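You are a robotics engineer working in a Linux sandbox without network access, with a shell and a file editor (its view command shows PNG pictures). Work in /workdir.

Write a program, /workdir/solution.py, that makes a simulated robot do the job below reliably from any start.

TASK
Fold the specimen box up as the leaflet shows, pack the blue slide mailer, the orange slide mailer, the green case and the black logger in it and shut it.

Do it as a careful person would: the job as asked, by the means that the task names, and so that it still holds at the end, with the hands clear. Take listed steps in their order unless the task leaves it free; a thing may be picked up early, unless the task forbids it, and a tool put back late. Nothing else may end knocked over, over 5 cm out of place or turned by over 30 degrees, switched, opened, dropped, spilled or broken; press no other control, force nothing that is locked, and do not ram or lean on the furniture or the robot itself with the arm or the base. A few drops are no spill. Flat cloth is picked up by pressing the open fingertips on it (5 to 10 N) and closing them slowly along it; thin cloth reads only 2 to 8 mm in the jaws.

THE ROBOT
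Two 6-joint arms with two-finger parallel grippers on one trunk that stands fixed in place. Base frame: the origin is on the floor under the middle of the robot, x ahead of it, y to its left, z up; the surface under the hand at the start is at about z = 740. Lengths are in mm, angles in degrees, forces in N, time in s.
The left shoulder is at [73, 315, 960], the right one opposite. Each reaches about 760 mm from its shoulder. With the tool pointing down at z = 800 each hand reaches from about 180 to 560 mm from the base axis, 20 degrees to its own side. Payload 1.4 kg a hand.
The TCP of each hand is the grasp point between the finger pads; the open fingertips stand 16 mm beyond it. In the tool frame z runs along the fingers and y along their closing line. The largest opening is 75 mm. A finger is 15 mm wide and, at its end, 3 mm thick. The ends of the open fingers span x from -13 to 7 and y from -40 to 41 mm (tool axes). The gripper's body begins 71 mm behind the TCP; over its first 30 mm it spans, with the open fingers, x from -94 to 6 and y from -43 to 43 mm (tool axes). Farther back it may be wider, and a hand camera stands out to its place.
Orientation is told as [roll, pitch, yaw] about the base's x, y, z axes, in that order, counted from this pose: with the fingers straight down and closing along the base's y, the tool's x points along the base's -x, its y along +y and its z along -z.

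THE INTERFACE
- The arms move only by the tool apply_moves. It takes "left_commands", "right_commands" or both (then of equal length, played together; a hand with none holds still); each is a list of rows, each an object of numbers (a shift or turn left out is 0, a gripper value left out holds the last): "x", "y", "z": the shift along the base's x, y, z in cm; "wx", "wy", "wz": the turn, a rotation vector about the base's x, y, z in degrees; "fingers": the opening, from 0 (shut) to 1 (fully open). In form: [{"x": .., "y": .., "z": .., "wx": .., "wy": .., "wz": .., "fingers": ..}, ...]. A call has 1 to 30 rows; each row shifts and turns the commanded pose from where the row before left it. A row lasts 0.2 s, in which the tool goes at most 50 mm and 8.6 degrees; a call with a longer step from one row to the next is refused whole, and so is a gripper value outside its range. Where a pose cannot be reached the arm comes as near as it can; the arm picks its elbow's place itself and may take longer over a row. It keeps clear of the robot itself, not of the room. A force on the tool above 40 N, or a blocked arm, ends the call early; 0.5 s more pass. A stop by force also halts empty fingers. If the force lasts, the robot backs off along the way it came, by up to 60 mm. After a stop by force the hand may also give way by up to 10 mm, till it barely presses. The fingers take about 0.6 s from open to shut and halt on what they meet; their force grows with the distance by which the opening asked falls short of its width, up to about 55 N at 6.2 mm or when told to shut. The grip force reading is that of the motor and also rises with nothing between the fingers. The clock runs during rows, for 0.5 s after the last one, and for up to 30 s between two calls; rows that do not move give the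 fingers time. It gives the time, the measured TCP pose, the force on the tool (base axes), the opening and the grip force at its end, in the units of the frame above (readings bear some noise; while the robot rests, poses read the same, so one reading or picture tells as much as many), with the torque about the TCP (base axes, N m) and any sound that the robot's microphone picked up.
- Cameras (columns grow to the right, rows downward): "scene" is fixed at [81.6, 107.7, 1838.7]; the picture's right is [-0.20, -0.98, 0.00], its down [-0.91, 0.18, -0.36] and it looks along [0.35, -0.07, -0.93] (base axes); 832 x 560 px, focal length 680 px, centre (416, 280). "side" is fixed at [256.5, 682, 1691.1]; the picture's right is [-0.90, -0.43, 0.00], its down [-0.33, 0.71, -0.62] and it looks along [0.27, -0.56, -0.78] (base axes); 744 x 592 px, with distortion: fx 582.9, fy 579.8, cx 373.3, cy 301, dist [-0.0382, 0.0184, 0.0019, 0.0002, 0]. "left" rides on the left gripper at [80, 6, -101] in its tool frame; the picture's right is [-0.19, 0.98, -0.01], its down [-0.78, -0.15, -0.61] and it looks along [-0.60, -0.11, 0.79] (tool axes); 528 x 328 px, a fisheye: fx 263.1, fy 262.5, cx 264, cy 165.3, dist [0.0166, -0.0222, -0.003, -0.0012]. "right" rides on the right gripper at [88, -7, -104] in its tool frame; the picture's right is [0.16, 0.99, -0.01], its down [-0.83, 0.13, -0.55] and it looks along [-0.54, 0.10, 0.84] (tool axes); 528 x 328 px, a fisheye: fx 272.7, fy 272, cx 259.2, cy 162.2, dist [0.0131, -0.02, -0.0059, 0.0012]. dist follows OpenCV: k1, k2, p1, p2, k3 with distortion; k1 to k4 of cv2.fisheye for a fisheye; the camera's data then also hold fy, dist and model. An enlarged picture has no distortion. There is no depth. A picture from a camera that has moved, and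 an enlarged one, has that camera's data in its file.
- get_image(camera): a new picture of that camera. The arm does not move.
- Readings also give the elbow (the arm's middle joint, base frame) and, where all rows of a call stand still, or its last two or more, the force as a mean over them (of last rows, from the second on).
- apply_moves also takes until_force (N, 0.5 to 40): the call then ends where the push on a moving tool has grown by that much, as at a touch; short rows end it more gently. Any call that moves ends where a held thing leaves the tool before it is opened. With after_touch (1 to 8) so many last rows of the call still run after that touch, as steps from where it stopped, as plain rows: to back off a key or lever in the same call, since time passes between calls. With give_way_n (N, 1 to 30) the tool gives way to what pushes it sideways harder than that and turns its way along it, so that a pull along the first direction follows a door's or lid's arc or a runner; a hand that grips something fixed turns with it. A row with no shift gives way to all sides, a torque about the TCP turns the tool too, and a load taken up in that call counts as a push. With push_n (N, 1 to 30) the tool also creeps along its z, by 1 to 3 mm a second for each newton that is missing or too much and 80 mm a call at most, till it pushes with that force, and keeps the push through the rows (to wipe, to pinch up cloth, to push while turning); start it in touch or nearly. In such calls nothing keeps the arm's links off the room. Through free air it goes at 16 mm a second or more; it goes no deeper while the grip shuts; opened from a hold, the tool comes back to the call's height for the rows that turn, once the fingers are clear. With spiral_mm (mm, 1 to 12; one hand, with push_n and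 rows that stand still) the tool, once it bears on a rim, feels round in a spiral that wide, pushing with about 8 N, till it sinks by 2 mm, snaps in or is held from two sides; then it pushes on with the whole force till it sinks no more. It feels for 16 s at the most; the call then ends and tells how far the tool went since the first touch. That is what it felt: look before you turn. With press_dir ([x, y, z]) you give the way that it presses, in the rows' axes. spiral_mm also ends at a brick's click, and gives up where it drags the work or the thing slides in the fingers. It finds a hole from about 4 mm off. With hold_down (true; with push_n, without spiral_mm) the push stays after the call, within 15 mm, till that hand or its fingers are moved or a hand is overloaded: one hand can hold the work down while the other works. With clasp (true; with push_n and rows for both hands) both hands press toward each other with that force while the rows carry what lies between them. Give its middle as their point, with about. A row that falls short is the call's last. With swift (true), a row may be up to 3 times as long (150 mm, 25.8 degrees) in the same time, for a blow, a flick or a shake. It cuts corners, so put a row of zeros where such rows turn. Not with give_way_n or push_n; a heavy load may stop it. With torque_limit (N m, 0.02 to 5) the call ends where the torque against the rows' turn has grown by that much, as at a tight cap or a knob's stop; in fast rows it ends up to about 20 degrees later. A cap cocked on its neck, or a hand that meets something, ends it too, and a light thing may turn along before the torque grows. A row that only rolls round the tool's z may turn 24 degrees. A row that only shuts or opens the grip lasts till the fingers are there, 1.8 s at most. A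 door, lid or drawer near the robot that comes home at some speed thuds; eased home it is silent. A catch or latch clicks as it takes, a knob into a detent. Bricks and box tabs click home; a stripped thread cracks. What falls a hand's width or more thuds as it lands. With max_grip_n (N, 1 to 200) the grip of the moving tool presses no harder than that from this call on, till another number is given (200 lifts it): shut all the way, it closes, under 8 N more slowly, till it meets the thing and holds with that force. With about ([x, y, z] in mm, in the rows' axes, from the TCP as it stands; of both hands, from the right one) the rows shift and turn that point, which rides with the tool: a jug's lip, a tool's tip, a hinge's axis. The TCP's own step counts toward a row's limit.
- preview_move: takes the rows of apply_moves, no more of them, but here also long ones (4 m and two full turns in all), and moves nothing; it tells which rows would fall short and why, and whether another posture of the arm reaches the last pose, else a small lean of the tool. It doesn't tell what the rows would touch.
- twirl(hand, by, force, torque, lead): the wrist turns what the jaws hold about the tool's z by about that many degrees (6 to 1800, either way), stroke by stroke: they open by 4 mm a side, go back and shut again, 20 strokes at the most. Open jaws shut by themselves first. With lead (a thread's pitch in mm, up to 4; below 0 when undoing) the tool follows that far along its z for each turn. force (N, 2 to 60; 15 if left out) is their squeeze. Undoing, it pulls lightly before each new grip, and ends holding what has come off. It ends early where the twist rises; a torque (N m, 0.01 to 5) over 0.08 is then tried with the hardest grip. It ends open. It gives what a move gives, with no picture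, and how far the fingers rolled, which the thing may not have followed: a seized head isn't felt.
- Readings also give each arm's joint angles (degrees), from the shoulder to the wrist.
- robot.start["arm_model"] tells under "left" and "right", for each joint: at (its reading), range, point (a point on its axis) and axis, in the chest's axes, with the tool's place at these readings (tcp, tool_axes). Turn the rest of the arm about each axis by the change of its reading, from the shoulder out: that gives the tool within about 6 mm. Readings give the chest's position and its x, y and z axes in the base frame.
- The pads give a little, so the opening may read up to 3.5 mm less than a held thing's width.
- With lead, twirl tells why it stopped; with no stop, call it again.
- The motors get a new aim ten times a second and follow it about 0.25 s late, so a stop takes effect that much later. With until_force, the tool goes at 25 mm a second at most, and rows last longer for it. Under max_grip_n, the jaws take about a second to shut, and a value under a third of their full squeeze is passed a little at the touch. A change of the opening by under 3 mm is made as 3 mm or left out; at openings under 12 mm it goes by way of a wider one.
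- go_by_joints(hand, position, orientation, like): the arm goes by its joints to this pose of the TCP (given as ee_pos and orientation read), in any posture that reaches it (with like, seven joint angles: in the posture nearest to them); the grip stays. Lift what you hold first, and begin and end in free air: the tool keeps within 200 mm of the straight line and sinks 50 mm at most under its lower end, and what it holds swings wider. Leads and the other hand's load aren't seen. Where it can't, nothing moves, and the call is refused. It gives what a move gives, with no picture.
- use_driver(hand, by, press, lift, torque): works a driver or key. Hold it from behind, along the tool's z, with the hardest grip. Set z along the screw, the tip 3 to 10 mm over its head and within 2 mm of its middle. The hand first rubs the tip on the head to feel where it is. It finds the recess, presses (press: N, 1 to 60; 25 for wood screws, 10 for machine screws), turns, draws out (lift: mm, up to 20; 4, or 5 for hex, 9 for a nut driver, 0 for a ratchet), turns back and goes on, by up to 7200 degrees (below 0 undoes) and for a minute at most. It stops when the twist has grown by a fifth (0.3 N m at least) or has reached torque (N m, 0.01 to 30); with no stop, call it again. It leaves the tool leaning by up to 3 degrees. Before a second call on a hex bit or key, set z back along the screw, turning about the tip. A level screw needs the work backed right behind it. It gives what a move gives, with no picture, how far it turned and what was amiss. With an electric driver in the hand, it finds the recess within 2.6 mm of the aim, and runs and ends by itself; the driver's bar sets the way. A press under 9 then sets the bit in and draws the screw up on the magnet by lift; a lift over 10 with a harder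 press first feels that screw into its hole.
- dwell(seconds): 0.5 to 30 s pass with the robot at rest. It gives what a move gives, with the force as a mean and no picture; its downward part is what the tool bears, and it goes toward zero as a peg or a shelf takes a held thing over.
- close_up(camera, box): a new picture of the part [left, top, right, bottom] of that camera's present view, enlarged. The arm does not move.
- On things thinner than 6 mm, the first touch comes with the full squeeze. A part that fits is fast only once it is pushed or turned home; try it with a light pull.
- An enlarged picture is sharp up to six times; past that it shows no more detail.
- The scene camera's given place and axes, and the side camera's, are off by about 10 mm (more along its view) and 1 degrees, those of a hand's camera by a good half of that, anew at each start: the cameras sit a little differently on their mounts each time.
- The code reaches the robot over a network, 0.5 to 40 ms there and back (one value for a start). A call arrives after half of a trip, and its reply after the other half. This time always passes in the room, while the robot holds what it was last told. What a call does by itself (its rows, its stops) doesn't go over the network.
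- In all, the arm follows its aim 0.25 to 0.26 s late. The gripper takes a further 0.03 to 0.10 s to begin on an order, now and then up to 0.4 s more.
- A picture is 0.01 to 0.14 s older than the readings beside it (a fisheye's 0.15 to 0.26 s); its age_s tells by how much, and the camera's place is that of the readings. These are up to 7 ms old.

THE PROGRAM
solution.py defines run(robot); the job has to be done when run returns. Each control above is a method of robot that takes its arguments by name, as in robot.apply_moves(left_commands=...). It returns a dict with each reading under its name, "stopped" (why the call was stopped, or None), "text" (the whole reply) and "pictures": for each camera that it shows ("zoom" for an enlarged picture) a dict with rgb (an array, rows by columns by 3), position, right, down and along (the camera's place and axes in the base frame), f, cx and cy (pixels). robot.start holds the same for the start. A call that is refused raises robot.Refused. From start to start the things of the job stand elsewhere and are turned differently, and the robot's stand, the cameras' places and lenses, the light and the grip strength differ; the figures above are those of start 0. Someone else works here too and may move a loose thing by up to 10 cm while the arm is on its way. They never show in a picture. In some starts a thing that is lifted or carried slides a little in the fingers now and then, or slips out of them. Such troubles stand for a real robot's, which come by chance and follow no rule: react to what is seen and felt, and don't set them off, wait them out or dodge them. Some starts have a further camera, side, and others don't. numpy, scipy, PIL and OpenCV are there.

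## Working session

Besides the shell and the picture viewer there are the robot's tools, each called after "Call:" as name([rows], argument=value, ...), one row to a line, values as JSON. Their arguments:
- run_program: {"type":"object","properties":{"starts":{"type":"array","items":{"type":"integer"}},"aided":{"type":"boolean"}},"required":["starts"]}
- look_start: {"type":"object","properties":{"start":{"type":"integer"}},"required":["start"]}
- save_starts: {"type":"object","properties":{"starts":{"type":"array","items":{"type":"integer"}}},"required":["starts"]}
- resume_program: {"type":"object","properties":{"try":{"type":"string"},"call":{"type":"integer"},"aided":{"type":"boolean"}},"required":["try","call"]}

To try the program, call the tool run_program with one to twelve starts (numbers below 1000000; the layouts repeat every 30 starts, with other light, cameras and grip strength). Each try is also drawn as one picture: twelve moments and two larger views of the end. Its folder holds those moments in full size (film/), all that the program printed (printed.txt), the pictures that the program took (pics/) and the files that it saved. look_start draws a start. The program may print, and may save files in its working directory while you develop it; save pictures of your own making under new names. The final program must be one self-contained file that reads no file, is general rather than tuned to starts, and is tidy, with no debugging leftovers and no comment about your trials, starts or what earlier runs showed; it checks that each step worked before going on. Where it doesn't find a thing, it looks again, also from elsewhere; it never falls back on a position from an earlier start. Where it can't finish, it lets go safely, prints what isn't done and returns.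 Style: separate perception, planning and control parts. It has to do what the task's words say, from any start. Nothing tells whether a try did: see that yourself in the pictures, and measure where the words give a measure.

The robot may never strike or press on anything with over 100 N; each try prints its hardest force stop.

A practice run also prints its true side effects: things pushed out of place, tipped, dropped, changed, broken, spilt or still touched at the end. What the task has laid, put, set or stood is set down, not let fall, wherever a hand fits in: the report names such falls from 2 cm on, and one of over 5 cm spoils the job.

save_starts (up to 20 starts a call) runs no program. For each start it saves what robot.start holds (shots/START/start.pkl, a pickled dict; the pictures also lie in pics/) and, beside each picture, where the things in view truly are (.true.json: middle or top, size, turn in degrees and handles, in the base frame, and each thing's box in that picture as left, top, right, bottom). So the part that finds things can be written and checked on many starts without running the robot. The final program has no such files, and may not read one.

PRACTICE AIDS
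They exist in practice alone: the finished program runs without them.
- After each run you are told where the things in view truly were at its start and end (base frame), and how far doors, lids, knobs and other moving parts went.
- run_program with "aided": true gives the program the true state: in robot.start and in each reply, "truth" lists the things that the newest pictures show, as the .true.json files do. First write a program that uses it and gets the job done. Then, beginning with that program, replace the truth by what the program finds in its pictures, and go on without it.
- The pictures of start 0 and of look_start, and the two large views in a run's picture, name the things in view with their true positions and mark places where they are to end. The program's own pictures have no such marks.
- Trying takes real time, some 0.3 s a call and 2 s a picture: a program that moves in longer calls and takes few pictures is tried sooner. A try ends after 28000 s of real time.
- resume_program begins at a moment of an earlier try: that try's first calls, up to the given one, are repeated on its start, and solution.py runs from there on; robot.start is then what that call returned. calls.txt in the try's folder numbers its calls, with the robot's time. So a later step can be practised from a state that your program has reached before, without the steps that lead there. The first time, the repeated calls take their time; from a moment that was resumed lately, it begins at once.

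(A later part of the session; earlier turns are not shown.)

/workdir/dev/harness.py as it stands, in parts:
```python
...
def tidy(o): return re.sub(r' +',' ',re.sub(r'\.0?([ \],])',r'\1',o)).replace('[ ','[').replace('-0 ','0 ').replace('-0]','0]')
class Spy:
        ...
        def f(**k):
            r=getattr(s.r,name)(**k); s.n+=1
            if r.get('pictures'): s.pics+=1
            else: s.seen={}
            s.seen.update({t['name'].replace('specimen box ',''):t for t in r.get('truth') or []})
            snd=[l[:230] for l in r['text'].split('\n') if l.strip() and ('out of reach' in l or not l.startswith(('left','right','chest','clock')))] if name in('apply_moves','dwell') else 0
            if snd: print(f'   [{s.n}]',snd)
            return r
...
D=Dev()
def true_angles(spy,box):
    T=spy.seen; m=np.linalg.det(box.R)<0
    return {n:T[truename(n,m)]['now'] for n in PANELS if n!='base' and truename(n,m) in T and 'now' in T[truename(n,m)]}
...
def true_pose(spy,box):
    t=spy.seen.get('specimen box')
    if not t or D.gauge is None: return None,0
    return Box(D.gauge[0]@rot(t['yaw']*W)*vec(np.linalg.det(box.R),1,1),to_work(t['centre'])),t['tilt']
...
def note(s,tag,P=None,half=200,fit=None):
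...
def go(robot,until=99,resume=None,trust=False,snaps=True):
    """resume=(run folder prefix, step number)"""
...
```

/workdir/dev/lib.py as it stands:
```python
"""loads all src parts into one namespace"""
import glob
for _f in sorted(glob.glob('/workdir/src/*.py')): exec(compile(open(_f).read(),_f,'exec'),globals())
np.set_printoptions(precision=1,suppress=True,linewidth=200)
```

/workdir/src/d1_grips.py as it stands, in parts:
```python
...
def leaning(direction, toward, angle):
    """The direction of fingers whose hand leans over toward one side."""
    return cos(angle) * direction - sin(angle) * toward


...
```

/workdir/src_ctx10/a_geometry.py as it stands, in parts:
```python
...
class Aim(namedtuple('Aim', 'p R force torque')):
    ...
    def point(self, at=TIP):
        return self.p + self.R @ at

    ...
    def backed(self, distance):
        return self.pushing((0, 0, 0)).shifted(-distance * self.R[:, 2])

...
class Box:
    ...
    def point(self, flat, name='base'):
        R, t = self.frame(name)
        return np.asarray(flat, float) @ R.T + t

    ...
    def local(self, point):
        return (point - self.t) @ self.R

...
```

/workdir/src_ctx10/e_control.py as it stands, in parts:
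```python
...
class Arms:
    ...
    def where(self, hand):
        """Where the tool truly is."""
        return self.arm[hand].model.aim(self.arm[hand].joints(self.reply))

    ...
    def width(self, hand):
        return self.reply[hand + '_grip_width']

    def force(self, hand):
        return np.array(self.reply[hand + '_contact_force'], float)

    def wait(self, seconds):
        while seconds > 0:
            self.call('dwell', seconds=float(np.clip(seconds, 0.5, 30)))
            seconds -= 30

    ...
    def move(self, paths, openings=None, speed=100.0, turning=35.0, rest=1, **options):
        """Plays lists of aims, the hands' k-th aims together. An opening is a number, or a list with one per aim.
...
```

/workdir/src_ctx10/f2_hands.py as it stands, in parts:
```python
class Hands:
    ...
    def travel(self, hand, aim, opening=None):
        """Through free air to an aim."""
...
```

Call:
run_program(starts=[930,933,934,936,939,941,943,951], aided=true)

```text
start 930: the program ran to its end; ended at 1232 s after 600 calls; force stops 0; side effects: none; picture: runs/053_start930/film.png
truly, at the start (base frame, mm): specimen box middle [473.0, -13.0, 741.0], turned -7.0 degrees; blue slide mailer middle [622.0, -324.0, 748.0], turned -24.0 degrees; specimen box inside top [473.0, -11.0, 743.0], turned -7.0 degrees; orange slide mailer middle [668.0, 454.0, 748.0], turned -146.0 degrees; green case middle [535.0, 404.0, 749.0], turned 144.0 degrees; black logger middle [449.0, 414.0, 748.0], turned -19.0 degrees; specimen box left side middle [356.0, 1.0, 741.0], turned to 0.0 degrees (shut 90.0, open 0.0); specimen box left front ear middle [344.0, -105.0, 741.0], turned to -0.0 degrees (shut 90.0, open 0.0); specimen box left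 lid wing middle [392.0, 211.0, 741.0], turned to 0.0 degrees (shut 90.0, open 0.0); specimen box left back ear middle [369.0, 107.0, 741.0], turned to 0.0 degrees (shut 90.0, open 0.0); specimen box lid flap middle [509.0, 292.0, 741.0], turned to 0.0 degrees (shut 90.0, open 0.0); specimen box lid middle [498.0, 195.0, 741.0], turned to 0.0 degrees (shut 90.0, open 0.0); specimen box front wall middle [460.0, -119.0, 741.0], turned to -0.0 degrees (shut 90.0, open 0.0); specimen box wall top middle [456.0, -148.0, 741.0], turned to -0.0 degrees (shut 90.0, open 0.0); specimen box back wall middle [485.0, 94.0, 741.0], turned to -0.0 degrees (shut 90.0, open 0.0); specimen box inner wall middle [453.0, -176.0, 741.0], turned to -0.0 degrees (shut 90.0, open 0.0)
truly, at the end (base frame, mm): specimen box middle [424.0, -3.0, 741.0], turned -1.0 degrees; blue slide mailer middle [453.0, 28.0, 751.0], turned -1.0 degrees; specimen box inside top [424.0, -1.0, 743.0], turned -1.0 degrees; orange slide mailer middle [451.0, -24.0, 751.0], turned 179.0 degrees; green case middle [369.0, 32.0, 752.0], turned 178.0 degrees; specimen box left front ear middle [361.0, -80.0, 767.0], turned to 89.6 degrees (shut 90.0, open 0.0); specimen box left back ear middle [361.0, 76.0, 767.0], turned to 89.6 degrees (shut 90.0, open 0.0); specimen box wall top middle [423.0, -81.0, 793.0], turned to 80.1 degrees (shut 90.0, open 0.0); specimen box front wall middle [423.0, -84.0, 767.0], turned to 89.5 degrees (shut 90.0, open 0.0); specimen box inner wall middle [423.0, -77.0, 768.0], turned to 99.0 degrees (shut 90.0, open 0.0); specimen box back wall middle [425.0, 80.0, 767.0], turned to 87.7 degrees (shut 90.0, open 0.0); specimen box lid flap middle [423.0, -73.0, 765.0], turned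 to 84.9 degrees (shut 90.0, open 0.0)
truly, parts that move: specimen box left side turns from 90 (shut) to 0 (open) degrees: 0 at the start, -1.6 to 147.5 on the way, 89.7 at the end; specimen box left front ear turns from 90 (shut) to 0 (open) degrees: -0 at the start, -27.7 to 156.6 on the way, 89.6 at the end; specimen box left lid wing turns from 90 (shut) to 0 (open) degrees: 0 at the start, 0 to 152.7 on the way, 90.3 at the end; specimen box left back ear turns from 90 (shut) to 0 (open) degrees: 0 at the start, -27.8 to 158.2 on the way, 89.6 at the end; specimen box lid flap turns from 90 (shut) to 0 (open) degrees: 0 at the start, -17.5 to 103.8 on the way, 84.9 at the end; specimen box lid turns from 90 (shut) to 0 (open) degrees: 0 at the start, -1.9 to 94.8 on the way, 94.8 at the end; specimen box front wall turns from 90 (shut) to 0 (open) degrees: -0 at the start, -0.4 to 90.6 on the way, 89.5 at the end; specimen box wall top turns from 90 (shut) to 0 (open) degrees: -0 at the start, -0.1 to 98.1 on the way, 80.1 at the end

start 933: the program ran to its end; ended at 1293 s after 651 calls; force stops 0; side effects: none; picture: runs/053_start933/film.png
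truly, at the start (base frame, mm): specimen box middle [494.0, 267.0, 735.0], turned 148.0 degrees; blue slide mailer middle [421.0, 572.0, 742.0], turned 172.0 degrees; specimen box inside top [494.0, 265.0, 736.0], turned 148.0 degrees; orange slide mailer middle [615.0, 538.0, 742.0], turned 150.0 degrees; green case middle [413.0, -144.0, 743.0], turned 61.0 degrees; black logger middle [406.0, 480.0, 741.0], turned -114.0 degrees; specimen box lid flap middle [334.0, 5.0, 735.0], turned to 0.0 degrees (shut 90.0, open 0.0); specimen box right lid wing middle [292.0, 141.0, 735.0], turned to 0.0 degrees (shut 90.0, open 0.0); specimen box lid middle [385.0, 88.0, 735.0], turned to 0.0 degrees (shut 90.0, open 0.0); specimen box left lid wing middle [474.0, 30.0, 735.0], turned to 0.0 degrees (shut 90.0, open 0.0); specimen box right back ear middle [339.0, 237.0, 735.0], turned to 0.0 degrees (shut 90.0, open 0.0); specimen box back wall middle [438.0, 175.0, 735.0], turned to -0.0 degrees (shut 90.0, open 0.0); specimen box left back ear middle [538.0, 115.0, 735.0], turned to 0.0 degrees (shut 90.0, open 0.0); specimen box right side middle [395.0, 328.0, 735.0], turned to 0.0 degrees (shut 90.0, open 0.0); specimen box right front ear middle [451.0, 420.0, 735.0], turned to -0.0 degrees (shut 90.0, open 0.0); specimen box left side middle [594.0, 205.0, 735.0], turned to 0.0 degrees (shut 90.0, open 0.0)
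truly, at the end (base frame, mm): specimen box middle [397.0, 8.0, 735.0], turned -179.0 degrees; blue slide mailer middle [422.0, -20.0, 745.0], turned -180.0 degrees; specimen box inside top [397.0, 6.0, 736.0], turned -179.0 degrees; orange slide mailer middle [421.0, 33.0, 745.0], turned -179.0 degrees; green case middle [347.0, -26.0, 746.0], turned 1.0 degrees; black logger middle [347.0, 34.0, 744.0], turned 91.0 degrees; specimen box right front ear middle [334.0, 85.0, 760.0], turned to 89.6 degrees (shut 90.0, open 0.0); specimen box wall top middle [396.0, 86.0, 786.0], turned to 84.5 degrees (shut 90.0, open 0.0); specimen box front wall middle [396.0, 89.0, 760.0], turned to 89.5 degrees (shut 90.0, open 0.0); specimen box right back ear middle [335.0, -72.0, 760.0], turned to 89.6 degrees (shut 90.0, open 0.0); specimen box inner wall middle [396.0, 83.0, 761.0], turned to 95.9 degrees (shut 90.0, open 0.0); specimen box lid flap middle [396.0, 78.0, 759.0], turned to 83.9 degrees (shut 90.0, open 0.0); specimen box back wall middle [398.0, -75.0, 760.0], turned to 87.6 degrees (shut 90.0, open 0.0); specimen box left front ear middle [458.0, 87.0, 760.0], turned to 89.6 degrees (shut 90.0, open 0.0); specimen box left back ear middle [461.0, -70.0, 760.0], turned to 89.5 degrees (shut 90.0, open 0.0)
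truly, parts that move: specimen box lid flap turns from 90 (shut) to 0 (open) degrees: 0 at the start, -20.5 to 105.3 on the way, 83.9 at the end; specimen box right lid wing turns from 90 (shut) to 0 (open) degrees: 0 at the start, 0 to 153.6 on the way, 91 at the end; specimen box lid turns from 90 (shut) to 0 (open) degrees: 0 at the start, -1.6 to 94.4 on the way, 94.4 at the end; specimen box left lid wing turns from 90 (shut) to 0 (open) degrees: 0 at the start, 0 to 153.9 on the way, 91.2 at the end; specimen box right back ear turns from 90 (shut) to 0 (open) degrees: 0 at the start, -23.4 to 157.8 on the way, 89.6 at the end; specimen box back wall turns from 90 (shut) to 0 (open) degrees: -0 at the start, -13 to 88.9 on the way, 87.6 at the end; specimen box left back ear turns from 90 (shut) to 0 (open) degrees: 0 at the start, -26.3 to 158.2 on the way, 89.5 at the end; specimen box right side turns from 90 (shut) to 0 (open) degrees: 0 at the start, 0 to 146 on the way, 89.6 at the end

start 934: the program ran to its end; ended at 1210 s after 606 calls; force stops 0; side effects: none; picture: runs/053_start934/film.png
truly, at the start (base frame, mm): specimen box middle [467.0, 82.0, 738.0], turned -153.0 degrees; blue slide mailer middle [403.0, 386.0, 745.0], turned 67.0 degrees; specimen box inside top [468.0, 81.0, 739.0], turned -153.0 degrees; orange slide mailer middle [571.0, 452.0, 745.0], turned 108.0 degrees; green case middle [590.0, 322.0, 746.0], turned -26.0 degrees; black logger middle [399.0, -261.0, 744.0], turned -50.0 degrees; specimen box inner wall middle [393.0, 229.0, 738.0], turned to -0.0 degrees (shut 90.0, open 0.0); specimen box wall top middle [406.0, 204.0, 738.0], turned to -0.0 degrees (shut 90.0, open 0.0); specimen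 box front wall middle [419.0, 178.0, 738.0], turned to -0.0 degrees (shut 90.0, open 0.0); specimen box right front ear middle [314.0, 125.0, 738.0], turned to -0.0 degrees (shut 90.0, open 0.0); specimen box left front ear middle [523.0, 231.0, 738.0], turned to -0.0 degrees (shut 90.0, open 0.0); specimen box right lid wing middle [468.0, -156.0, 738.0], turned to 0.0 degrees (shut 90.0, open 0.0); specimen box right side middle [363.0, 29.0, 738.0], turned to 0.0 degrees (shut 90.0, open 0.0); specimen box left side middle [572.0, 135.0, 738.0], turned to 0.0 degrees (shut 90.0, open 0.0); specimen box lid flap middle [606.0, -192.0, 738.0], turned to 0.0 degrees (shut 90.0, open 0.0); specimen box right back ear middle [411.0, -66.0, 738.0], turned to 0.0 degrees (shut 90.0, open 0.0)
truly, at the end (base frame, mm): specimen box middle [421.0, -4.0, 738.0], turned 180.0 degrees; blue slide mailer middle [444.0, -35.0, 748.0], turned -1.0 degrees; specimen box inside top [421.0, -5.0, 739.0], turned 180.0 degrees; orange slide mailer middle [441.0, 17.0, 748.0], turned 179.0 degrees; green case middle [364.0, -35.0, 749.0], turned -1.0 degrees; black logger middle [370.0, 21.0, 747.0], turned 90.0 degrees; specimen box right back ear middle [358.0, -81.0, 763.0], turned to 89.6 degrees (shut 90.0, open 0.0); specimen box right front ear middle [360.0, 75.0, 763.0], turned to 89.6 degrees (shut 90.0, open 0.0); specimen box wall top middle [422.0, 75.0, 789.0], turned to 79.6 degrees (shut 90.0, open 0.0); specimen box back wall middle [421.0, -86.0, 763.0], turned to 87.7 degrees (shut 90.0, open 0.0); specimen box front wall middle [422.0, 78.0, 763.0], turned to 89.6 degrees (shut 90.0, open 0.0); specimen box inner wall middle [422.0, 71.0, 765.0], turned to 99.6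 degrees (shut 90.0, open 0.0); specimen box lid flap middle [422.0, 67.0, 761.0], turned to 84.8 degrees (shut 90.0, open 0.0)
truly, parts that move: specimen box inner wall turns from 90 (shut) to 0 (open) degrees: -0 at the start, -0 to 109 on the way, 99.6 at the end; specimen box wall top turns from 90 (shut) to 0 (open) degrees: -0 at the start, -0.1 to 98.2 on the way, 79.6 at the end; specimen box front wall turns from 90 (shut) to 0 (open) degrees: -0 at the start, -1.2 to 90.5 on the way, 89.6 at the end; specimen box right front ear turns from 90 (shut) to 0 (open) degrees: -0 at the start, -26.4 to 156.9 on the way, 89.6 at the end; specimen box left front ear turns from 90 (shut) to 0 (open) degrees: -0 at the start, -24.3 to 157.5 on the way, 89.6 at the end; specimen box right lid wing turns from 90 (shut) to 0 (open) degrees: 0 at the start, 0 to 154.1 on the way, 91.2 at the end; specimen box right side turns from 90 (shut) to 0 (open) degrees: 0 at the start, -1.6 to 147.2 on the way, 89.7 at the end; specimen box left side turns from 90 (shut) to 0 (open) degrees: 0 at the start, 0 to 146.5 on the way, 89.7 at the end

start 936: the program ran to its end; ended at 1228 s after 615 calls; force stops 0; side effects: none; picture: runs/053_start936/film.png
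truly, at the start (base frame, mm): specimen box middle [535.0, 245.0, 733.0], turned 145.0 degrees; blue slide mailer middle [397.0, 530.0, 741.0], turned 67.0 degrees; specimen box inside top [534.0, 244.0, 734.0], turned 145.0 degrees; orange slide mailer middle [531.0, 522.0, 741.0], turned 70.0 degrees; green case middle [662.0, 496.0, 741.0], turned 16.0 degrees; black logger middle [437.0, -156.0, 740.0], turned 113.0 degrees; specimen box lid flap middle [357.0, -5.0, 733.0], turned to 0.0 degrees (shut 90.0, open 0.0); specimen box right lid wing middle [325.0, 133.0, 733.0], turned to 0.0 degrees (shut 90.0, open 0.0); specimen box lid middle [414.0, 74.0, 733.0], turned to 0.0 degrees (shut 90.0, open 0.0); specimen box right side middle [439.0, 313.0, 733.0], turned to 0.0 degrees (shut 90.0, open 0.0); specimen box left lid wing middle [499.0, 10.0, 733.0], turned to 0.0 degrees (shut 90.0, open 0.0); specimen box right back ear middle [378.0, 226.0, 733.0], turned to 0.0 degrees (shut 90.0, open 0.0); specimen box back wall middle [473.0, 158.0, 733.0], turned to -0.0 degrees (shut 90.0, open 0.0); specimen box right front ear middle [502.0, 400.0, 733.0], turned to -0.0 degrees (shut 90.0, open 0.0); specimen box left back ear middle [568.0, 90.0, 733.0], turned to 0.0 degrees (shut 90.0, open 0.0); specimen box front wall middle [597.0, 332.0, 733.0], turned to -0.0 degrees (shut 90.0, open 0.0)
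truly, at the end (base frame, mm): specimen box middle [429.0, 4.0, 733.0], turned 180.0 degrees; blue slide mailer middle [451.0, -27.0, 744.0], turned 0.0 degrees; specimen box inside top [429.0, 2.0, 734.0], turned 180.0 degrees; orange slide mailer middle [446.0, 28.0, 744.0], turned -1.0 degrees; green case middle [380.0, -31.0, 744.0], turned 0.0 degrees; black logger middle [379.0, 32.0, 743.0], turned -89.0 degrees; specimen box right front ear middle [367.0, 82.0, 759.0], turned to 89.6 degrees (shut 90.0, open 0.0); specimen box right back ear middle [366.0, -75.0, 759.0], turned to 89.5 degrees (shut 90.0, open 0.0); specimen box wall top middle [429.0, 82.0, 785.0], turned to 79.7 degrees (shut 90.0, open 0.0); specimen box front wall middle [429.0, 85.0, 759.0], turned to 89.5 degrees (shut 90.0, open 0.0); specimen box inner wall middle [429.0, 78.0, 760.0], turned to 99.4 degrees (shut 90.0, open 0.0); specimen box back wall middle [429.0, -79.0, 759.0], turned to 87.7 degrees (shut 90.0, open 0.0); specimen box lid flap middle [429.0, 74.0, 756.0], turned to 85.0 degrees (shut 90.0, open 0.0)
truly, parts that move: specimen box lid flap turns from 90 (shut) to 0 (open) degrees: 0 at the start, -21.4 to 101.2 on the way, 85 at the end; specimen box right lid wing turns from 90 (shut) to 0 (open) degrees: 0 at the start, 0 to 153.2 on the way, 91 at the end; specimen box lid turns from 90 (shut) to 0 (open) degrees: 0 at the start, -1.6 to 94.8 on the way, 94.8 at the end; specimen box right side turns from 90 (shut) to 0 (open) degrees: 0 at the start, -1.2 to 146.2 on the way, 89.7 at the end; specimen box left lid wing turns from 90 (shut) to 0 (open) degrees: 0 at the start, 0 to 154.7 on the way, 91.6 at the end; specimen box right back ear turns from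 90 (shut) to 0 (open) degrees: 0 at the start, -24 to 158.6 on the way, 89.5 at the end; specimen box back wall turns from 90 (shut) to 0 (open) degrees: -0 at the start, -9.8 to 89.5 on the way, 87.7 at the end; specimen box right front ear turns from 90 (shut) to 0 (open) degrees: -0 at the start, -23.6 to 156.5 on the way, 89.6 at the end

start 939: the program ran to its end; ended at 1152 s after 577 calls; force stops 0; side effects: none; picture: runs/053_start939/film.png
truly, at the start (base frame, mm): specimen box middle [489.0, 86.0, 733.0], turned -157.0 degrees; blue slide mailer middle [646.0, 315.0, 741.0], turned 13.0 degrees; specimen box inside top [490.0, 84.0, 735.0], turned -157.0 degrees; orange slide mailer middle [613.0, 506.0, 741.0], turned 4.0 degrees; green case middle [433.0, -189.0, 741.0], turned -13.0 degrees; black logger middle [480.0, 394.0, 741.0], turned -153.0 degrees; specimen box right side middle [382.0, 40.0, 733.0], turned to 0.0 degrees (shut 90.0, open 0.0); specimen box right back ear middle [424.0, -58.0, 733.0], turned to 0.0 degrees (shut 90.0, open 0.0); specimen box right front ear middle [339.0, 138.0, 733.0], turned to -0.0 degrees (shut 90.0, open 0.0); specimen box right lid wing middle [475.0, -151.0, 733.0], turned to 0.0 degrees (shut 90.0, open 0.0); specimen box back wall middle [532.0, -12.0, 733.0], turned to -0.0 degrees (shut 90.0, open 0.0); specimen box front wall middle [447.0, 185.0, 733.0], turned to -0.0 degrees (shut 90.0, open 0.0); specimen box wall top middle [435.0, 211.0, 733.0], turned to -0.0 degrees (shut 90.0, open 0.0); specimen box inner wall middle [424.0, 237.0, 733.0], turned to -0.0 degrees (shut 90.0, open 0.0); specimen box lid middle [572.0, -106.0, 733.0], turned to 0.0 degrees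 (shut 90.0, open 0.0); specimen box left side middle [597.0, 132.0, 733.0], turned to 0.0 degrees (shut 90.0, open 0.0)
truly, at the end (base frame, mm): specimen box middle [449.0, 5.0, 733.0], turned -179.0 degrees; blue slide mailer middle [469.0, -25.0, 744.0], turned 1.0 degrees; specimen box inside top [449.0, 4.0, 735.0], turned -179.0 degrees; orange slide mailer middle [464.0, 30.0, 744.0], turned 1.0 degrees; green case middle [393.0, -30.0, 744.0], turned 2.0 degrees; black logger middle [398.0, 28.0, 744.0], turned 91.0 degrees; specimen box right back ear middle [388.0, -74.0, 759.0], turned to 89.6 degrees (shut 90.0, open 0.0); specimen box wall top middle [447.0, 84.0, 785.0], turned to 80.6 degrees (shut 90.0, open 0.0); specimen box front wall middle [447.0, 87.0, 759.0], turned to 89.5 degrees (shut 90.0, open 0.0); specimen box back wall middle [451.0, -77.0, 759.0], turned to 87.7 degrees (shut 90.0, open 0.0); specimen box inner wall middle [448.0, 80.0, 760.0], turned to 98.6 degrees (shut 90.0, open 0.0); specimen box lid flap middle [448.0, 75.0, 757.0], turned to 84.9 degrees (shut 90.0, open 0.0)
truly, parts that move: specimen box right side turns from 90 (shut) to 0 (open) degrees: 0 at the start, -1.8 to 145.8 on the way, 89.7 at the end; specimen box right back ear turns from 90 (shut) to 0 (open) degrees: 0 at the start, -22.7 to 158.3 on the way, 89.6 at the end; specimen box right front ear turns from 90 (shut) to 0 (open) degrees: -0 at the start, -22.4 to 156.8 on the way, 89.6 at the end; specimen box right lid wing turns from 90 (shut) to 0 (open) degrees: 0 at the start, 0 to 147.7 on the way, 88.2 at the end; specimen box back wall turns from 90 (shut) to 0 (open) degrees: -0 at the start, -7.7 to 90.5 on the way, 87.7 at the end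; specimen box front wall turns from 90 (shut) to 0 (open) degrees: -0 at the start, -1.2 to 90.6 on the way, 89.5 at the end; specimen box wall top turns from 90 (shut) to 0 (open) degrees: -0 at the start, -0.1 to 98.2 on the way, 80.6 at the end; specimen box inner wall turns from 90 (shut) to 0 (open) degrees: -0 at the start, -0 to 110.9 on the way, 98.6 at the end

start 941: the program ran to its end; ended at 1223 s after 615 calls; force stops 0; side effects: none; picture: runs/053_start941/film.png
truly, at the start (base frame, mm): specimen box middle [395.0, 28.0, 740.0], turned 145.0 degrees; blue slide mailer middle [317.0, 250.0, 748.0], turned 72.0 degrees; specimen box inside top [394.0, 27.0, 742.0], turned 145.0 degrees; orange slide mailer middle [612.0, 321.0, 748.0], turned 153.0 degrees; green case middle [357.0, 334.0, 748.0], turned -56.0 degrees; black logger middle [419.0, -439.0, 747.0], turned -152.0 degrees; specimen box back wall middle [334.0, -60.0, 740.0], turned to -0.0 degrees (shut 90.0, open 0.0); specimen box lid middle [276.0, -144.0, 740.0], turned to -0.0 degrees (shut 90.0, open 0.0); specimen box left back ear middle [430.0, -127.0, 740.0], turned to 0.0 degrees (shut 90.0, open 0.0); specimen box left lid wing middle [362.0, -208.0, 740.0], turned to 0.0 degrees (shut 90.0, open 0.0); specimen box right lid wing middle [186.0, -86.0, 740.0], turned to 0.0 degrees (shut 90.0, open 0.0); specimen box right back ear middle [238.0, 7.0, 740.0], turned to 0.0 degrees (shut 90.0, open 0.0); specimen box right front ear middle [360.0, 183.0, 740.0], turned to -0.0 degrees (shut 90.0, open 0.0); specimen box lid flap middle [220.0, -224.0, 740.0], turned to 0.0 degrees (shut 90.0, open 0.0); specimen box left side middle [491.0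, -39.0, 740.0], turned to 0.0 degrees (shut 90.0, open 0.0); specimen box right side middle [299.0, 95.0, 740.0], turned to 0.0 degrees (shut 90.0, open 0.0)
truly, at the end (base frame, mm): specimen box middle [408.0, -2.0, 740.0], turned -179.0 degrees; blue slide mailer middle [434.0, -33.0, 751.0], turned -179.0 degrees; specimen box inside top [408.0, -4.0, 742.0], turned -179.0 degrees; orange slide mailer middle [425.0, 21.0, 751.0], turned -179.0 degrees; green case middle [357.0, -37.0, 751.0], turned 2.0 degrees; black logger middle [357.0, 26.0, 750.0], turned -89.0 degrees; specimen box right back ear middle [347.0, -82.0, 766.0], turned to 89.7 degrees (shut 90.0, open 0.0); specimen box wall top middle [407.0, 76.0, 792.0], turned to 80.0 degrees (shut 90.0, open 0.0); specimen box front wall middle [407.0, 80.0, 766.0], turned to 89.5 degrees (shut 90.0, open 0.0); specimen box back wall middle [410.0, -85.0, 766.0], turned to 87.7 degrees (shut 90.0, open 0.0); specimen box inner wall middle [407.0, 73.0, 768.0], turned to 99.2 degrees (shut 90.0, open 0.0); specimen box lid flap middle [407.0, 68.0, 764.0], turned to 84.8 degrees (shut 90.0, open 0.0); specimen box left front ear middle [469.0, 77.0, 766.0], turned to 89.6 degrees (shut 90.0, open 0.0); specimen box left back ear middle [473.0, -79.0, 766.0], turned to 89.7 degrees (shut 90.0, open 0.0)
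truly, parts that move: specimen box back wall turns from 90 (shut) to 0 (open) degrees: -0 at the start, -11.9 to 89 on the way, 87.7 at the end; specimen box lid turns from 90 (shut) to 0 (open) degrees: -0 at the start, -1.8 to 94.8 on the way, 94.8 at the end; specimen box left back ear turns from 90 (shut) to 0 (open) degrees: 0 at the start, -24.4 to 158 on the way, 89.7 at the end; specimen box left lid wing turns from 90 (shut) to 0 (open) degrees: 0 at the start, 0 to 154 on the way, 90.8 at the end; specimen box right lid wing turns from 90 (shut) to 0 (open) degrees: 0 at the start, 0 to 153.3 on the way, 90.8 at the end; specimen box right back ear turns from 90 (shut) to 0 (open) degrees: 0 at the start, -24.8 to 157.5 on the way, 89.7 at the end; specimen box right front ear turns from 90 (shut) to 0 (open) degrees: -0 at the start, -24.4 to 156.5 on the way, 89.6 at the end; specimen box lid flap turns from 90 (shut) to 0 (open) degrees: 0 at the start, -21.7 to 102.3 on the way, 84.8 at the end

start 943: the program ran to its end; ended at 1222 s after 600 calls; force stops 0; side effects: none; picture: runs/053_start943/film.png
truly, at the start (base frame, mm): specimen box middle [444.0, -104.0, 733.0], turned -11.0 degrees; blue slide mailer middle [364.0, 549.0, 740.0], turned -139.0 degrees; specimen box inside top [445.0, -103.0, 734.0], turned -11.0 degrees; orange slide mailer middle [560.0, 381.0, 740.0], turned 143.0 degrees; green case middle [318.0, 353.0, 740.0], turned -83.0 degrees; black logger middle [548.0, -320.0, 739.0], turned 122.0 degrees; specimen box inner wall middle [412.0, -266.0, 733.0], turned to -0.0 degrees (shut 90.0, open 0.0); specimen box wall top middle [418.0, -238.0, 733.0], turned to -0.0 degrees (shut 90.0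, open 0.0); specimen box front wall middle [423.0, -210.0, 733.0], turned to -0.0 degrees (shut 90.0, open 0.0); specimen box right front ear middle [538.0, -233.0, 733.0], turned to -0.0 degrees (shut 90.0, open 0.0); specimen box left front ear middle [308.0, -187.0, 733.0], turned to -0.0 degrees (shut 90.0, open 0.0); specimen box right side middle [559.0, -128.0, 733.0], turned to 0.0 degrees (shut 90.0, open 0.0); specimen box left side middle [330.0, -81.0, 733.0], turned to -0.0 degrees (shut 90.0, open 0.0)
truly, at the end (base frame, mm): specimen box middle [391.0, -4.0, 733.0], turned 0.0 degrees; blue slide mailer middle [418.0, 28.0, 743.0], turned -179.0 degrees; specimen box inside top [391.0, -2.0, 734.0], turned 0.0 degrees; orange slide mailer middle [411.0, -24.0, 743.0], turned 180.0 degrees; green case middle [344.0, 28.0, 743.0], turned 0.0 degrees; black logger middle [342.0, -28.0, 742.0], turned -90.0 degrees; specimen box left front ear middle [329.0, -82.0, 758.0], turned to 89.6 degrees (shut 90.0, open 0.0); specimen box wall top middle [391.0, -82.0, 784.0], turned to 83.7 degrees (shut 90.0, open 0.0); specimen box left back ear middle [329.0, 75.0, 758.0], turned to 89.6 degrees (shut 90.0, open 0.0); specimen box front wall middle [391.0, -86.0, 758.0], turned to 89.5 degrees (shut 90.0, open 0.0); specimen box inner wall middle [391.0, -79.0, 759.0], turned to 95.6 degrees (shut 90.0, open 0.0); specimen box back wall middle [392.0, 79.0, 758.0], turned to 87.7 degrees (shut 90.0, open 0.0); specimen box lid flap middle [391.0, -74.0, 756.0], turned to 84.8 degrees (shut 90.0, open 0.0); specimen box right front ear middle [453.0, -83.0, 758.0], turned to 89.6 degrees (shut 90.0, open 0.0); specimen box right back ear middle [455.0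, 74.0, 758.0], turned to 89.6 degrees (shut 90.0, open 0.0)
truly, parts that move: specimen box inner wall turns from 90 (shut) to 0 (open) degrees: -0 at the start, -0 to 99.6 on the way, 95.6 at the end; specimen box wall top turns from 90 (shut) to 0 (open) degrees: -0 at the start, -0.1 to 98.2 on the way, 83.7 at the end; specimen box front wall turns from 90 (shut) to 0 (open) degrees: -0 at the start, -0.5 to 90.6 on the way, 89.5 at the end; specimen box right front ear turns from 90 (shut) to 0 (open) degrees: -0 at the start, -26.2 to 158 on the way, 89.6 at the end; specimen box left front ear turns from 90 (shut) to 0 (open) degrees: -0 at the start, -27 to 156.9 on the way, 89.6 at the end; specimen box right side turns from 90 (shut) to 0 (open) degrees: 0 at the start, 0 to 147.1 on the way, 89.7 at the end; specimen box left side turns from 90 (shut) to 0 (open) degrees: -0 at the start, -0.6 to 147.3 on the way, 89.7 at the end; specimen box left back ear turns from 90 (shut) to 0 (open) degrees: 0 at the start, -27.4 to 157.7 on the way, 89.6 at the end

start 951: the program ran to its end; ended at 1331 s after 645 calls; force stops 0; side effects: none; picture: runs/053_start951/film.png
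truly, at the start (base frame, mm): specimen box middle [361.0, 237.0, 737.0], turned 157.0 degrees; blue slide mailer middle [219.0, 503.0, 744.0], turned -140.0 degrees; specimen box inside top [360.0, 236.0, 739.0], turned 157.0 degrees; orange slide mailer middle [372.0, 519.0, 744.0], turned -113.0 degrees; green case middle [440.0, -101.0, 746.0], turned 56.0 degrees; black logger middle [467.0, 467.0, 745.0], turned 17.0 degrees; specimen box lid middle [280.0, 44.0, 737.0], turned to -0.0 degrees (shut 90.0, open 0.0); specimen box lid flap middle [242.0, -46.0, 737.0], turned to 0.0 degrees (shut 90.0, open 0.0); specimen box left lid wing middle [377.0, 0.0, 737.0], turned to 0.0 degrees (shut 90.0, open 0.0); specimen box right lid wing middle [180.0, 83.0, 737.0], turned to 0.0 degrees (shut 90.0, open 0.0); specimen box back wall middle [319.0, 138.0, 737.0], turned to -0.0 degrees (shut 90.0, open 0.0); specimen box left back ear middle [427.0, 94.0, 737.0], turned to 0.0 degrees (shut 90.0, open 0.0); specimen box right back ear middle [211.0, 184.0, 737.0], turned to 0.0 degrees (shut 90.0, open 0.0); specimen box right front ear middle [294.0, 382.0, 737.0], turned to -0.0 degrees (shut 90.0, open 0.0); specimen box left side middle [469.0, 192.0, 737.0], turned to 0.0 degrees (shut 90.0, open 0.0); specimen box right side middle [252.0, 283.0, 737.0], turned to 0.0 degrees (shut 90.0, open 0.0)
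truly, at the end (base frame, mm): specimen box middle [410.0, 7.0, 737.0], turned -179.0 degrees; blue slide mailer middle [431.0, -22.0, 747.0], turned 1.0 degrees; specimen box inside top [410.0, 5.0, 739.0], turned -179.0 degrees; orange slide mailer middle [432.0, 31.0, 747.0], turned -179.0 degrees; green case middle [360.0, -25.0, 749.0], turned 1.0 degrees; black logger middle [358.0, 33.0, 748.0], turned -89.0 degrees; specimen box right front ear middle [346.0, 84.0, 763.0], turned to 89.6 degrees (shut 90.0, open 0.0); specimen box wall top middle [408.0, 86.0, 789.0], turned to 81.7 degrees (shut 90.0, open 0.0); specimen box right back ear middle [348.0, -72.0, 763.0], turned to 89.6 degrees (shut 90.0, open 0.0); specimen box front wall middle [408.0, 89.0, 763.0], turned to 89.5 degrees (shut 90.0, open 0.0); specimen box inner wall middle [408.0, 82.0, 764.0], turned to 97.5 degrees (shut 90.0, open 0.0); specimen box back wall middle [411.0, -75.0, 763.0], turned to 87.7 degrees (shut 90.0, open 0.0); specimen box lid flap middle [408.0, 77.0, 761.0], turned to 84.9 degrees (shut 90.0, open 0.0); leaflet middle [672.0, 318.0, 869.0], turned -87.0 degrees; specimen box left front ear middle [471.0, 87.0, 763.0], turned to 89.6 degrees (shut 90.0, open 0.0); specimen box left back ear middle [474.0, -70.0, 763.0], turned to 89.7 degrees (shut 90.0, open 0.0)
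truly, parts that move: specimen box lid turns from 90 (shut) to 0 (open) degrees: -0 at the start, -2.3 to 94.8 on the way, 94.8 at the end; specimen box lid flap turns from 90 (shut) to 0 (open) degrees: 0 at the start, -18.1 to 103.7 on the way, 84.9 at the end; specimen box left lid wing turns from 90 (shut) to 0 (open) degrees: 0 at the start, 0 to 153.4 on the way, 90.9 at the end; specimen box right lid wing turns from 90 (shut) to 0 (open) degrees: 0 at the start, 0 to 155.5 on the way, 92 at the end; specimen box back wall turns from 90 (shut) to 0 (open) degrees: -0 at the start, -11.3 to 89 on the way, 87.7 at the end; specimen box left back ear turns from 90 (shut) to 0 (open) degrees: 0 at the start, -25.1 to 158.1 on the way, 89.7 at the end; specimen box right back ear turns from 90 (shut) to 0 (open) degrees: 0 at the start, -26.3 to 158.3 on the way, 89.6 at the end; specimen box right front ear turns from 90 (shut) to 0 (open) degrees: -0 at the start, -25.9 to 157.1 on the way, 89.6 at the end
```

```bash
cd /workdir; sort -n /tmp/mem.txt | tail -1; for r in 034 035 036 037 038; do echo "-- $r"; cat runs/${r}*/out.txt 2>/dev/null | grep -oE "^.{0,28}|(ridge|wall top|top)[=: ]+[0-9.]+" | paste -sd' ' | grep -oE ".{28} (ridge|wall top|top)[=: ]+[0-9.]+" | tail -5; done; dev/o 053 '*' 'squeezed|leaned|click|DONE|Trying|Error|Trouble' | cut -c1-90 | sed 's/|[lr] e.*//' | paste -sd' ' | sed 's/#####/\n/g; s/\[[0-9]*|[0-9]*s|p[0-9]*\] //g'
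```

```text
1208
-- 034
[163|426s|p1] twist 0: box[3 ridge=74
[165|429s|p1] open: box[397, ridge=75
[168|434s|p1] pressed: box[3 ridge=81
[169|436s|p1] pressed: box[3 ridge=86
[170|439s|p1] off: box[397,  ridge=86
-- 035
[164|456s|p11] lid raised: b ridge=87
[170|471s|p12] wing pinched: ridge=87
[172|475s|p13] wing: box[395 ridge=87
[178|512s|p14] wing done: bo ridge=87
[180|514s|p15] failed: box[3 ridge=87
-- 036
[164|456s|p4] lid raised: bo ridge=87
[170|470s|p5] wing pinched:  ridge=87
[172|474s|p6] wing: box[411, ridge=87
[178|511s|p7] wing done: box ridge=87
[181|516s|p8] failed: box[39 ridge=87
-- 037
[224|623s|p15] flap in: box[ ridge=86
[226|625s|p16] tucked: box[3 ridge=86
[228|628s|p17] shut: box[396 ridge=86
[232|652s|p18] off: box[397, ridge=86
[234|663s|p19] later: box[39 ridge=86
-- 038
[211|598s|p0] gbj: box[394,  ridge=86

 053_start930 squeezed: ridge=72 inner=108 nfe=90     [317] ['heard: click, click'] leaned: t4 ridge=80 inner=101 back=4  == DONE 
 053_start933    [352] ['heard: click, click'] squeezed: off[3 -2] 1 ridge=81 inner=100  leaned: off[4 -2] 1 t4 ridge=83 inner=97  == DONE 
 053_start934 squeezed: off[-2 4] 0 ridge=71 inner=109  leaned: off[-2 4] 0 t5 ridge=79 inner=101 back=5     [345] ['heard: click, click'] == DONE 
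 053_start936 squeezed: ridge=70 inner=110 ns=88 nfe=90     [345] ['heard: click, click'] leaned: t2 ridge=80 inner=101  == DONE 
 053_start939 squeezed: ridge=69 inner=111 fs=88 ffe=90 ns=88 nfe=90     [316] ['heard: click, click'] leaned: t5 ridge=80 inner=100 back=5  == DONE 
 053_start941 squeezed: ridge=72 inner=108 ns=88 nfe=90     [342] ['heard: click, click'] leaned: t5 ridge=80 inner=100  Trying to pack the green case: a move ended early: stopped in row 4 (left hand): the held  == DONE 
 053_start943    [331] ['heard: click, click'] squeezed: ridge=81 inner=100 ffe=90 nfe=90  leaned: t3 ridge=83 inner=97  == DONE 
 053_start951 squeezed: ridge=73 inner=107 nfe=90     [352] ['heard: click, click'] leaned: t5 ridge=81 inner=100 back=5  == DONE
```

```bash
cd /workdir; dev/o 053 934 '^== [45]'; cat > dev/e054.py <<'E'
from harness import *
def test(robot,run,combos):
    go(robot,until=5,resume=(run,5)); job=D.job; f=job.folder; arms,hands,hand=job.arms,job.hands,f.front; box=job.room.box; spy=arms.robot
    def say(tag):
        arms.wait(.5); A=true_angles(spy,box); tb,tilt=true_pose(spy,box); w=arms.where(hand); z=w.R[:,2]@box.R
        print(tidy(f"{tag} ridge {A.get('ridge')} inner {A.get('inner')} front {A.get('front')} tilt {tilt} lean {np.degrees(np.arctan2(-z[1],-z[2])):.0f} tip {box.local(w.point()).round()} F{arms.force(hand).round()} g{arms.width(hand):.1f} {arms.reply[hand+'_grasp_force']}"))
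    try:
        hands.travel(hand,FRONT_GRIP.on(box).backed(45),30); arms.move({hand:[FRONT_GRIP.on(box)]}); job.eyes.note('x'); say('start')
        for h,N,down,lean in combos:
            grip=FRONT_GRIP._replace(point=vec(0,-81.55-h,3.4))
            arms.move({hand:[grip.on(box)]}); arms.grip(hand,0,rest=7,max_grip_n=N)
            arms.move({hand:[grip._replace(along=leaning(V,W,k*lean)).on(box,-down*k*W) for k in (1/3,2/3,1)]},turning=20,rest=3); say(f'{h,N,down,lean}')
            arms.move({hand:[grip.on(box)]}); say('   back'); arms.grip(hand,16,rest=3); say('   open')
    except Exception: traceback.print_exc(limit=-3,file=sys.stdout)
E
dev/stub "import e054; e054.test(robot,'053_start934',[(15,22,10,22),(36,22,5,22),(36,35,8,22),(36,200,10,22),(36,200,10,30),(36,200,10,30)])"
```

```text
##### 053_start934
== 4 roll and lock the front wall: call 287 (719s real)
== 5 raise the back wall and the lid: call 354 (839s real)
```

Call:
resume_program(try="053_start934", call=354, aided=true)

```text
start 934: the program ran to its end; ended at 808 s after 52 calls; force stops 0; side effects: none; picture: runs/054_start934/film.png
truly, at the start (base frame, mm): specimen box middle [467.0, 82.0, 738.0], turned -153.0 degrees; blue slide mailer middle [403.0, 386.0, 745.0], turned 67.0 degrees; specimen box inside top [468.0, 81.0, 739.0], turned -153.0 degrees; orange slide mailer middle [571.0, 452.0, 745.0], turned 108.0 degrees; green case middle [590.0, 322.0, 746.0], turned -26.0 degrees; black logger middle [399.0, -261.0, 744.0], turned -50.0 degrees; specimen box inner wall middle [393.0, 229.0, 738.0], turned to -0.0 degrees (shut 90.0, open 0.0); specimen box wall top middle [406.0, 204.0, 738.0], turned to -0.0 degrees (shut 90.0, open 0.0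); specimen box front wall middle [419.0, 178.0, 738.0], turned to -0.0 degrees (shut 90.0, open 0.0); specimen box right front ear middle [314.0, 125.0, 738.0], turned to -0.0 degrees (shut 90.0, open 0.0); specimen box left front ear middle [523.0, 231.0, 738.0], turned to -0.0 degrees (shut 90.0, open 0.0); specimen box right lid wing middle [468.0, -156.0, 738.0], turned to 0.0 degrees (shut 90.0, open 0.0); specimen box right side middle [363.0, 29.0, 738.0], turned to 0.0 degrees (shut 90.0, open 0.0); specimen box left side middle [572.0, 135.0, 738.0], turned to 0.0 degrees (shut 90.0, open 0.0); specimen box lid flap middle [606.0, -192.0, 738.0], turned to 0.0 degrees (shut 90.0, open 0.0); specimen box right back ear middle [411.0, -66.0, 738.0], turned to 0.0 degrees (shut 90.0, open 0.0)
truly, at the end (base frame, mm): specimen box middle [394.0, 1.0, 738.0], turned 179.0 degrees; blue slide mailer middle [403.0, 386.0, 745.0], turned 67.0 degrees; specimen box inside top [394.0, -1.0, 739.0], turned 179.0 degrees; orange slide mailer middle [571.0, 452.0, 745.0], turned 108.0 degrees; green case middle [590.0, 322.0, 746.0], turned -26.0 degrees; black logger middle [391.0, -421.0, 744.0], turned -20.0 degrees; specimen box wall top middle [396.0, 79.0, 790.0], turned to 69.8 degrees (shut 90.0, open 0.0); specimen box inner wall middle [395.0, 75.0, 766.0], turned to 108.6 degrees (shut 90.0, open 0.0); specimen box front wall middle [396.0, 82.0, 763.0], turned to 89.8 degrees (shut 90.0, open 0.0); specimen box right front ear middle [333.0, 81.0, 764.0], turned to 89.6 degrees (shut 90.0, open 0.0); specimen box left front ear middle [458.0, 78.0, 764.0], turned to 89.6 degrees (shut 90.0, open 0.0); specimen box right side middle [302.0, 3.0, 763.0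], turned to 89.4 degrees (shut 90.0, open 0.0); specimen box left side middle [485.0, -1.0, 763.0], turned to 89.4 degrees (shut 90.0, open 0.0); specimen box right back ear middle [329.0, -76.0, 764.0], turned to 89.5 degrees (shut 90.0, open 0.0); specimen box left back ear middle [455.0, -79.0, 764.0], turned to 90.1 degrees (shut 90.0, open 0.0); specimen box back wall middle [391.0, -106.0, 738.0], turned to 0.2 degrees (shut 90.0, open 0.0)
truly, parts that move: specimen box inner wall turns from 90 (shut) to 0 (open) degrees: -0 at the start, -0 to 109 on the way, 108.6 at the end; specimen box wall top turns from 90 (shut) to 0 (open) degrees: -0 at the start, -0.1 to 98.2 on the way, 69.8 at the end; specimen box front wall turns from 90 (shut) to 0 (open) degrees: -0 at the start, -1.2 to 90.5 on the way, 89.8 at the end; specimen box right front ear turns from 90 (shut) to 0 (open) degrees: -0 at the start, -26.4 to 156.9 on the way, 89.6 at the end; specimen box left front ear turns from 90 (shut) to 0 (open) degrees: -0 at the start, -24.3 to 157.5 on the way, 89.6 at the end; specimen box right lid wing turns from 90 (shut) to 0 (open) degrees: 0 at the start, 0 to 0 on the way, 0 at the end; specimen box right side turns from 90 (shut) to 0 (open) degrees: 0 at the start, -1.6 to 147.2 on the way, 89.4 at the end; specimen box left side turns from 90 (shut) to 0 (open) degrees: 0 at the start, 0 to 146.5 on the way, 89.4 at the end
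```

```bash
cd /workdir; cat runs/054*/out.txt | cut -c1-200
```

```text
== 5 raise the back wall and the lid: call 354 (0s real)
[357|738s|p1] x: back=0 |l e[-3 -3 0] F[-3 3 0] g30
start ridge 79.1 inner 100 front 89.5 tilt 0 lean 0 tip [-2 -75 23] F[1 0 0] g29.6 0.0
(15, 22, 10, 22) ridge 81.2 inner 99.3 front 90.5 tilt 0 lean 15 tip [5 -54 10] F[-1 2 10] g16.5 22.9
 back ridge 81.1 inner 99.3 front 89.6 tilt 1 lean 0 tip [-1 -81 10] F[-1 0 -1] g9 19.2
 open ridge 80.8 inner 98.2 front 89.5 tilt 0 lean 0 tip [-1 -80 12] F[1 -1 -1] g15.9 0.1
(36, 22, 5, 22) ridge 84.4 inner 96.1 front 90.5 tilt 0 lean 20 tip [2 -71 37] F[0 1 6] g12.8 20.3
 back ridge 84.1 inner 96.1 front 89.5 tilt 0 lean 0 tip [1 -78 37] F[0 -1 3] g9 19.9
 open ridge 83.6 inner 95.5 front 89.5 tilt 0 lean -1 tip [1 -78 37] F[0 0 0] g16.2 0.1
(36, 35, 8, 22) ridge 88.5 inner 92 front 90.5 tilt 0 lean 19 tip [3 -68 36] F[0 1 7] g12.8 30.5
 back ridge 86.6 inner 93.9 front 89.5 tilt 1 lean -1 tip [3 -77 37] F[0 -1 1] g9 27.6
 open ridge 85.8 inner 93.4 front 89.4 tilt 0 lean 0 tip [0 -79 35] F[0 0 0] g15.9 0.0
(36, 200, 10, 22) ridge 91.6 inner 89 front 90.5 tilt 0 lean 16 tip [5 -57 33] F[-1 0 10] g12.5 50.0
 back ridge 73.8 inner 106.4 front 89.8 tilt 1 lean 0 tip [3 -77 35] F[1 -1 0] g8.7 50.5
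 open ridge 73.9 inner 105 front 89.7 tilt 0 lean 0 tip [2 -78 36] F[0 0 0] g15.7 0.0
(36, 200, 10, 30) ridge 91.1 inner 89.5 front 90.5 tilt 0 lean 24 tip [6 -61 32] F[-2 2 12] g15.1 50.2
 back ridge 73.1 inner 107 front 89.8 tilt 1 lean 0 tip [4 -78 36] F[0 0 0] g8.7 50.0
 open ridge 73.4 inner 105.5 front 89.7 tilt 0 lean 0 tip [2 -79 35] F[1 0 0] g15.7 0.1
(36, 200, 10, 30) ridge 89.4 inner 91.1 front 90.5 tilt 0 lean 25 tip [5 -60 32] F[0 1 12] g15.4 49.7
 back ridge 72.1 inner 108.1 front 89.9 tilt 1 lean 0 tip [3 -79 35] F[0 -1 2] g8.4 50.1
 open ridge 69.8 inner 108.6 front 89.8 tilt 0 lean 0 tip [3 -79 35] F[0 -1 1] g15.4 0.0
```

```bash
cd /workdir; python3 - <<'E'
s=open('dev/e054.py').read()
s=s.replace("arms.move({hand:[grip.on(box)]}); say('   back'); arms.grip(hand,16,rest=3); say('   open')","""arms.move({hand:[grip._replace(along=leaning(V,W,14 if N<199 else 0)).on(box,-2*W)]}); say('   back'); arms.grip(hand,17,rest=3); arms.move({hand:[grip.on(box)]}); say('   open')""")
open('dev/e054.py','w').write(s)
E
dev/stub "import e054; e054.test(robot,'053_start934',[(36,35,8,22),(36,200,10,22),(36,40,8,22),(36,200,10,22),(31,40,8,22),(36,200,10,22),(42,40,8,22),(36,200,10,22),(36,100,10,22)])"
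```

```text
(no output)
```

Call:
resume_program(try="053_start934", call=354, aided=true)

```text
start 934: the program ran to its end; ended at 847 s after 85 calls; force stops 0; side effects: none; picture: runs/055_start934/film.png
truly, at the start (base frame, mm): specimen box middle [467.0, 82.0, 738.0], turned -153.0 degrees; blue slide mailer middle [403.0, 386.0, 745.0], turned 67.0 degrees; specimen box inside top [468.0, 81.0, 739.0], turned -153.0 degrees; orange slide mailer middle [571.0, 452.0, 745.0], turned 108.0 degrees; green case middle [590.0, 322.0, 746.0], turned -26.0 degrees; black logger middle [399.0, -261.0, 744.0], turned -50.0 degrees; specimen box inner wall middle [393.0, 229.0, 738.0], turned to -0.0 degrees (shut 90.0, open 0.0); specimen box wall top middle [406.0, 204.0, 738.0], turned to -0.0 degrees (shut 90.0, open 0.0); specimen box front wall middle [419.0, 178.0, 738.0], turned to -0.0 degrees (shut 90.0, open 0.0); specimen box right front ear middle [314.0, 125.0, 738.0], turned to -0.0 degrees (shut 90.0, open 0.0); specimen box left front ear middle [523.0, 231.0, 738.0], turned to -0.0 degrees (shut 90.0, open 0.0); specimen box right lid wing middle [468.0, -156.0, 738.0], turned to 0.0 degrees (shut 90.0, open 0.0); specimen box right side middle [363.0, 29.0, 738.0], turned to 0.0 degrees (shut 90.0, open 0.0); specimen box left side middle [572.0, 135.0, 738.0], turned to 0.0 degrees (shut 90.0, open 0.0); specimen box lid flap middle [606.0, -192.0, 738.0], turned to 0.0 degrees (shut 90.0, open 0.0); specimen box right back ear middle [411.0, -66.0, 738.0], turned to 0.0 degrees (shut 90.0, open 0.0)
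truly, at the end (base frame, mm): specimen box middle [408.0, -2.0, 738.0], turned 179.0 degrees; blue slide mailer middle [403.0, 386.0, 745.0], turned 67.0 degrees; specimen box inside top [408.0, -3.0, 739.0], turned 179.0 degrees; orange slide mailer middle [571.0, 452.0, 745.0], turned 108.0 degrees; green case middle [590.0, 322.0, 746.0], turned -26.0 degrees; black logger middle [391.0, -421.0, 744.0], turned -20.0 degrees; specimen box wall top middle [409.0, 77.0, 789.0], turned to 85.0 degrees (shut 90.0, open 0.0); specimen box front wall middle [409.0, 80.0, 763.0], turned to 89.5 degrees (shut 90.0, open 0.0); specimen box inner wall middle [409.0, 73.0, 764.0], turned to 94.2 degrees (shut 90.0, open 0.0); specimen box right side middle [316.0, 0.0, 763.0], turned to 89.6 degrees (shut 90.0, open 0.0); specimen box left side middle [500.0, -3.0, 763.0], turned to 89.6 degrees (shut 90.0, open 0.0); specimen box right back ear middle [343.0, -79.0, 763.0], turned to 89.5 degrees (shut 90.0, open 0.0); specimen box left back ear middle [470.0, -81.0, 763.0], turned to 90.1 degrees (shut 90.0, open 0.0); specimen box back wall middle [406.0, -109.0, 738.0], turned to 0.3 degrees (shut 90.0, open 0.0); specimen box lid flap middle [402.0, -308.0, 738.0], turned to 0.3 degrees (shut 90.0, open 0.0); specimen box lid middle [404.0, -211.0, 738.0], turned to -0.4 degrees (shut 90.0, open 0.0)
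truly, parts that move: specimen box inner wall turns from 90 (shut) to 0 (open) degrees: -0 at the start, -0 to 108.3 on the way, 94.2 at the end; specimen box wall top turns from 90 (shut) to 0 (open) degrees: -0 at the start, -0 to 93.5 on the way, 85 at the end; specimen box front wall turns from 90 (shut) to 0 (open) degrees: -0 at the start, -0 to 90.5 on the way, 89.5 at the end; specimen box right front ear turns from 90 (shut) to 0 (open) degrees: -0 at the start, -0 to -0 on the way, -0 at the end; specimen box left front ear turns from 90 (shut) to 0 (open) degrees: -0 at the start, -0 to -0 on the way, -0 at the end; specimen box right lid wing turns from 90 (shut) to 0 (open) degrees: 0 at the start, 0 to 0 on the way, 0 at the end; specimen box right side turns from 90 (shut) to 0 (open) degrees: 0 at the start, 0 to 89.6 on the way, 89.6 at the end; specimen box left side turns from 90 (shut) to 0 (open) degrees: 0 at the start, 0 to 89.6 on the way, 89.6 at the end
```

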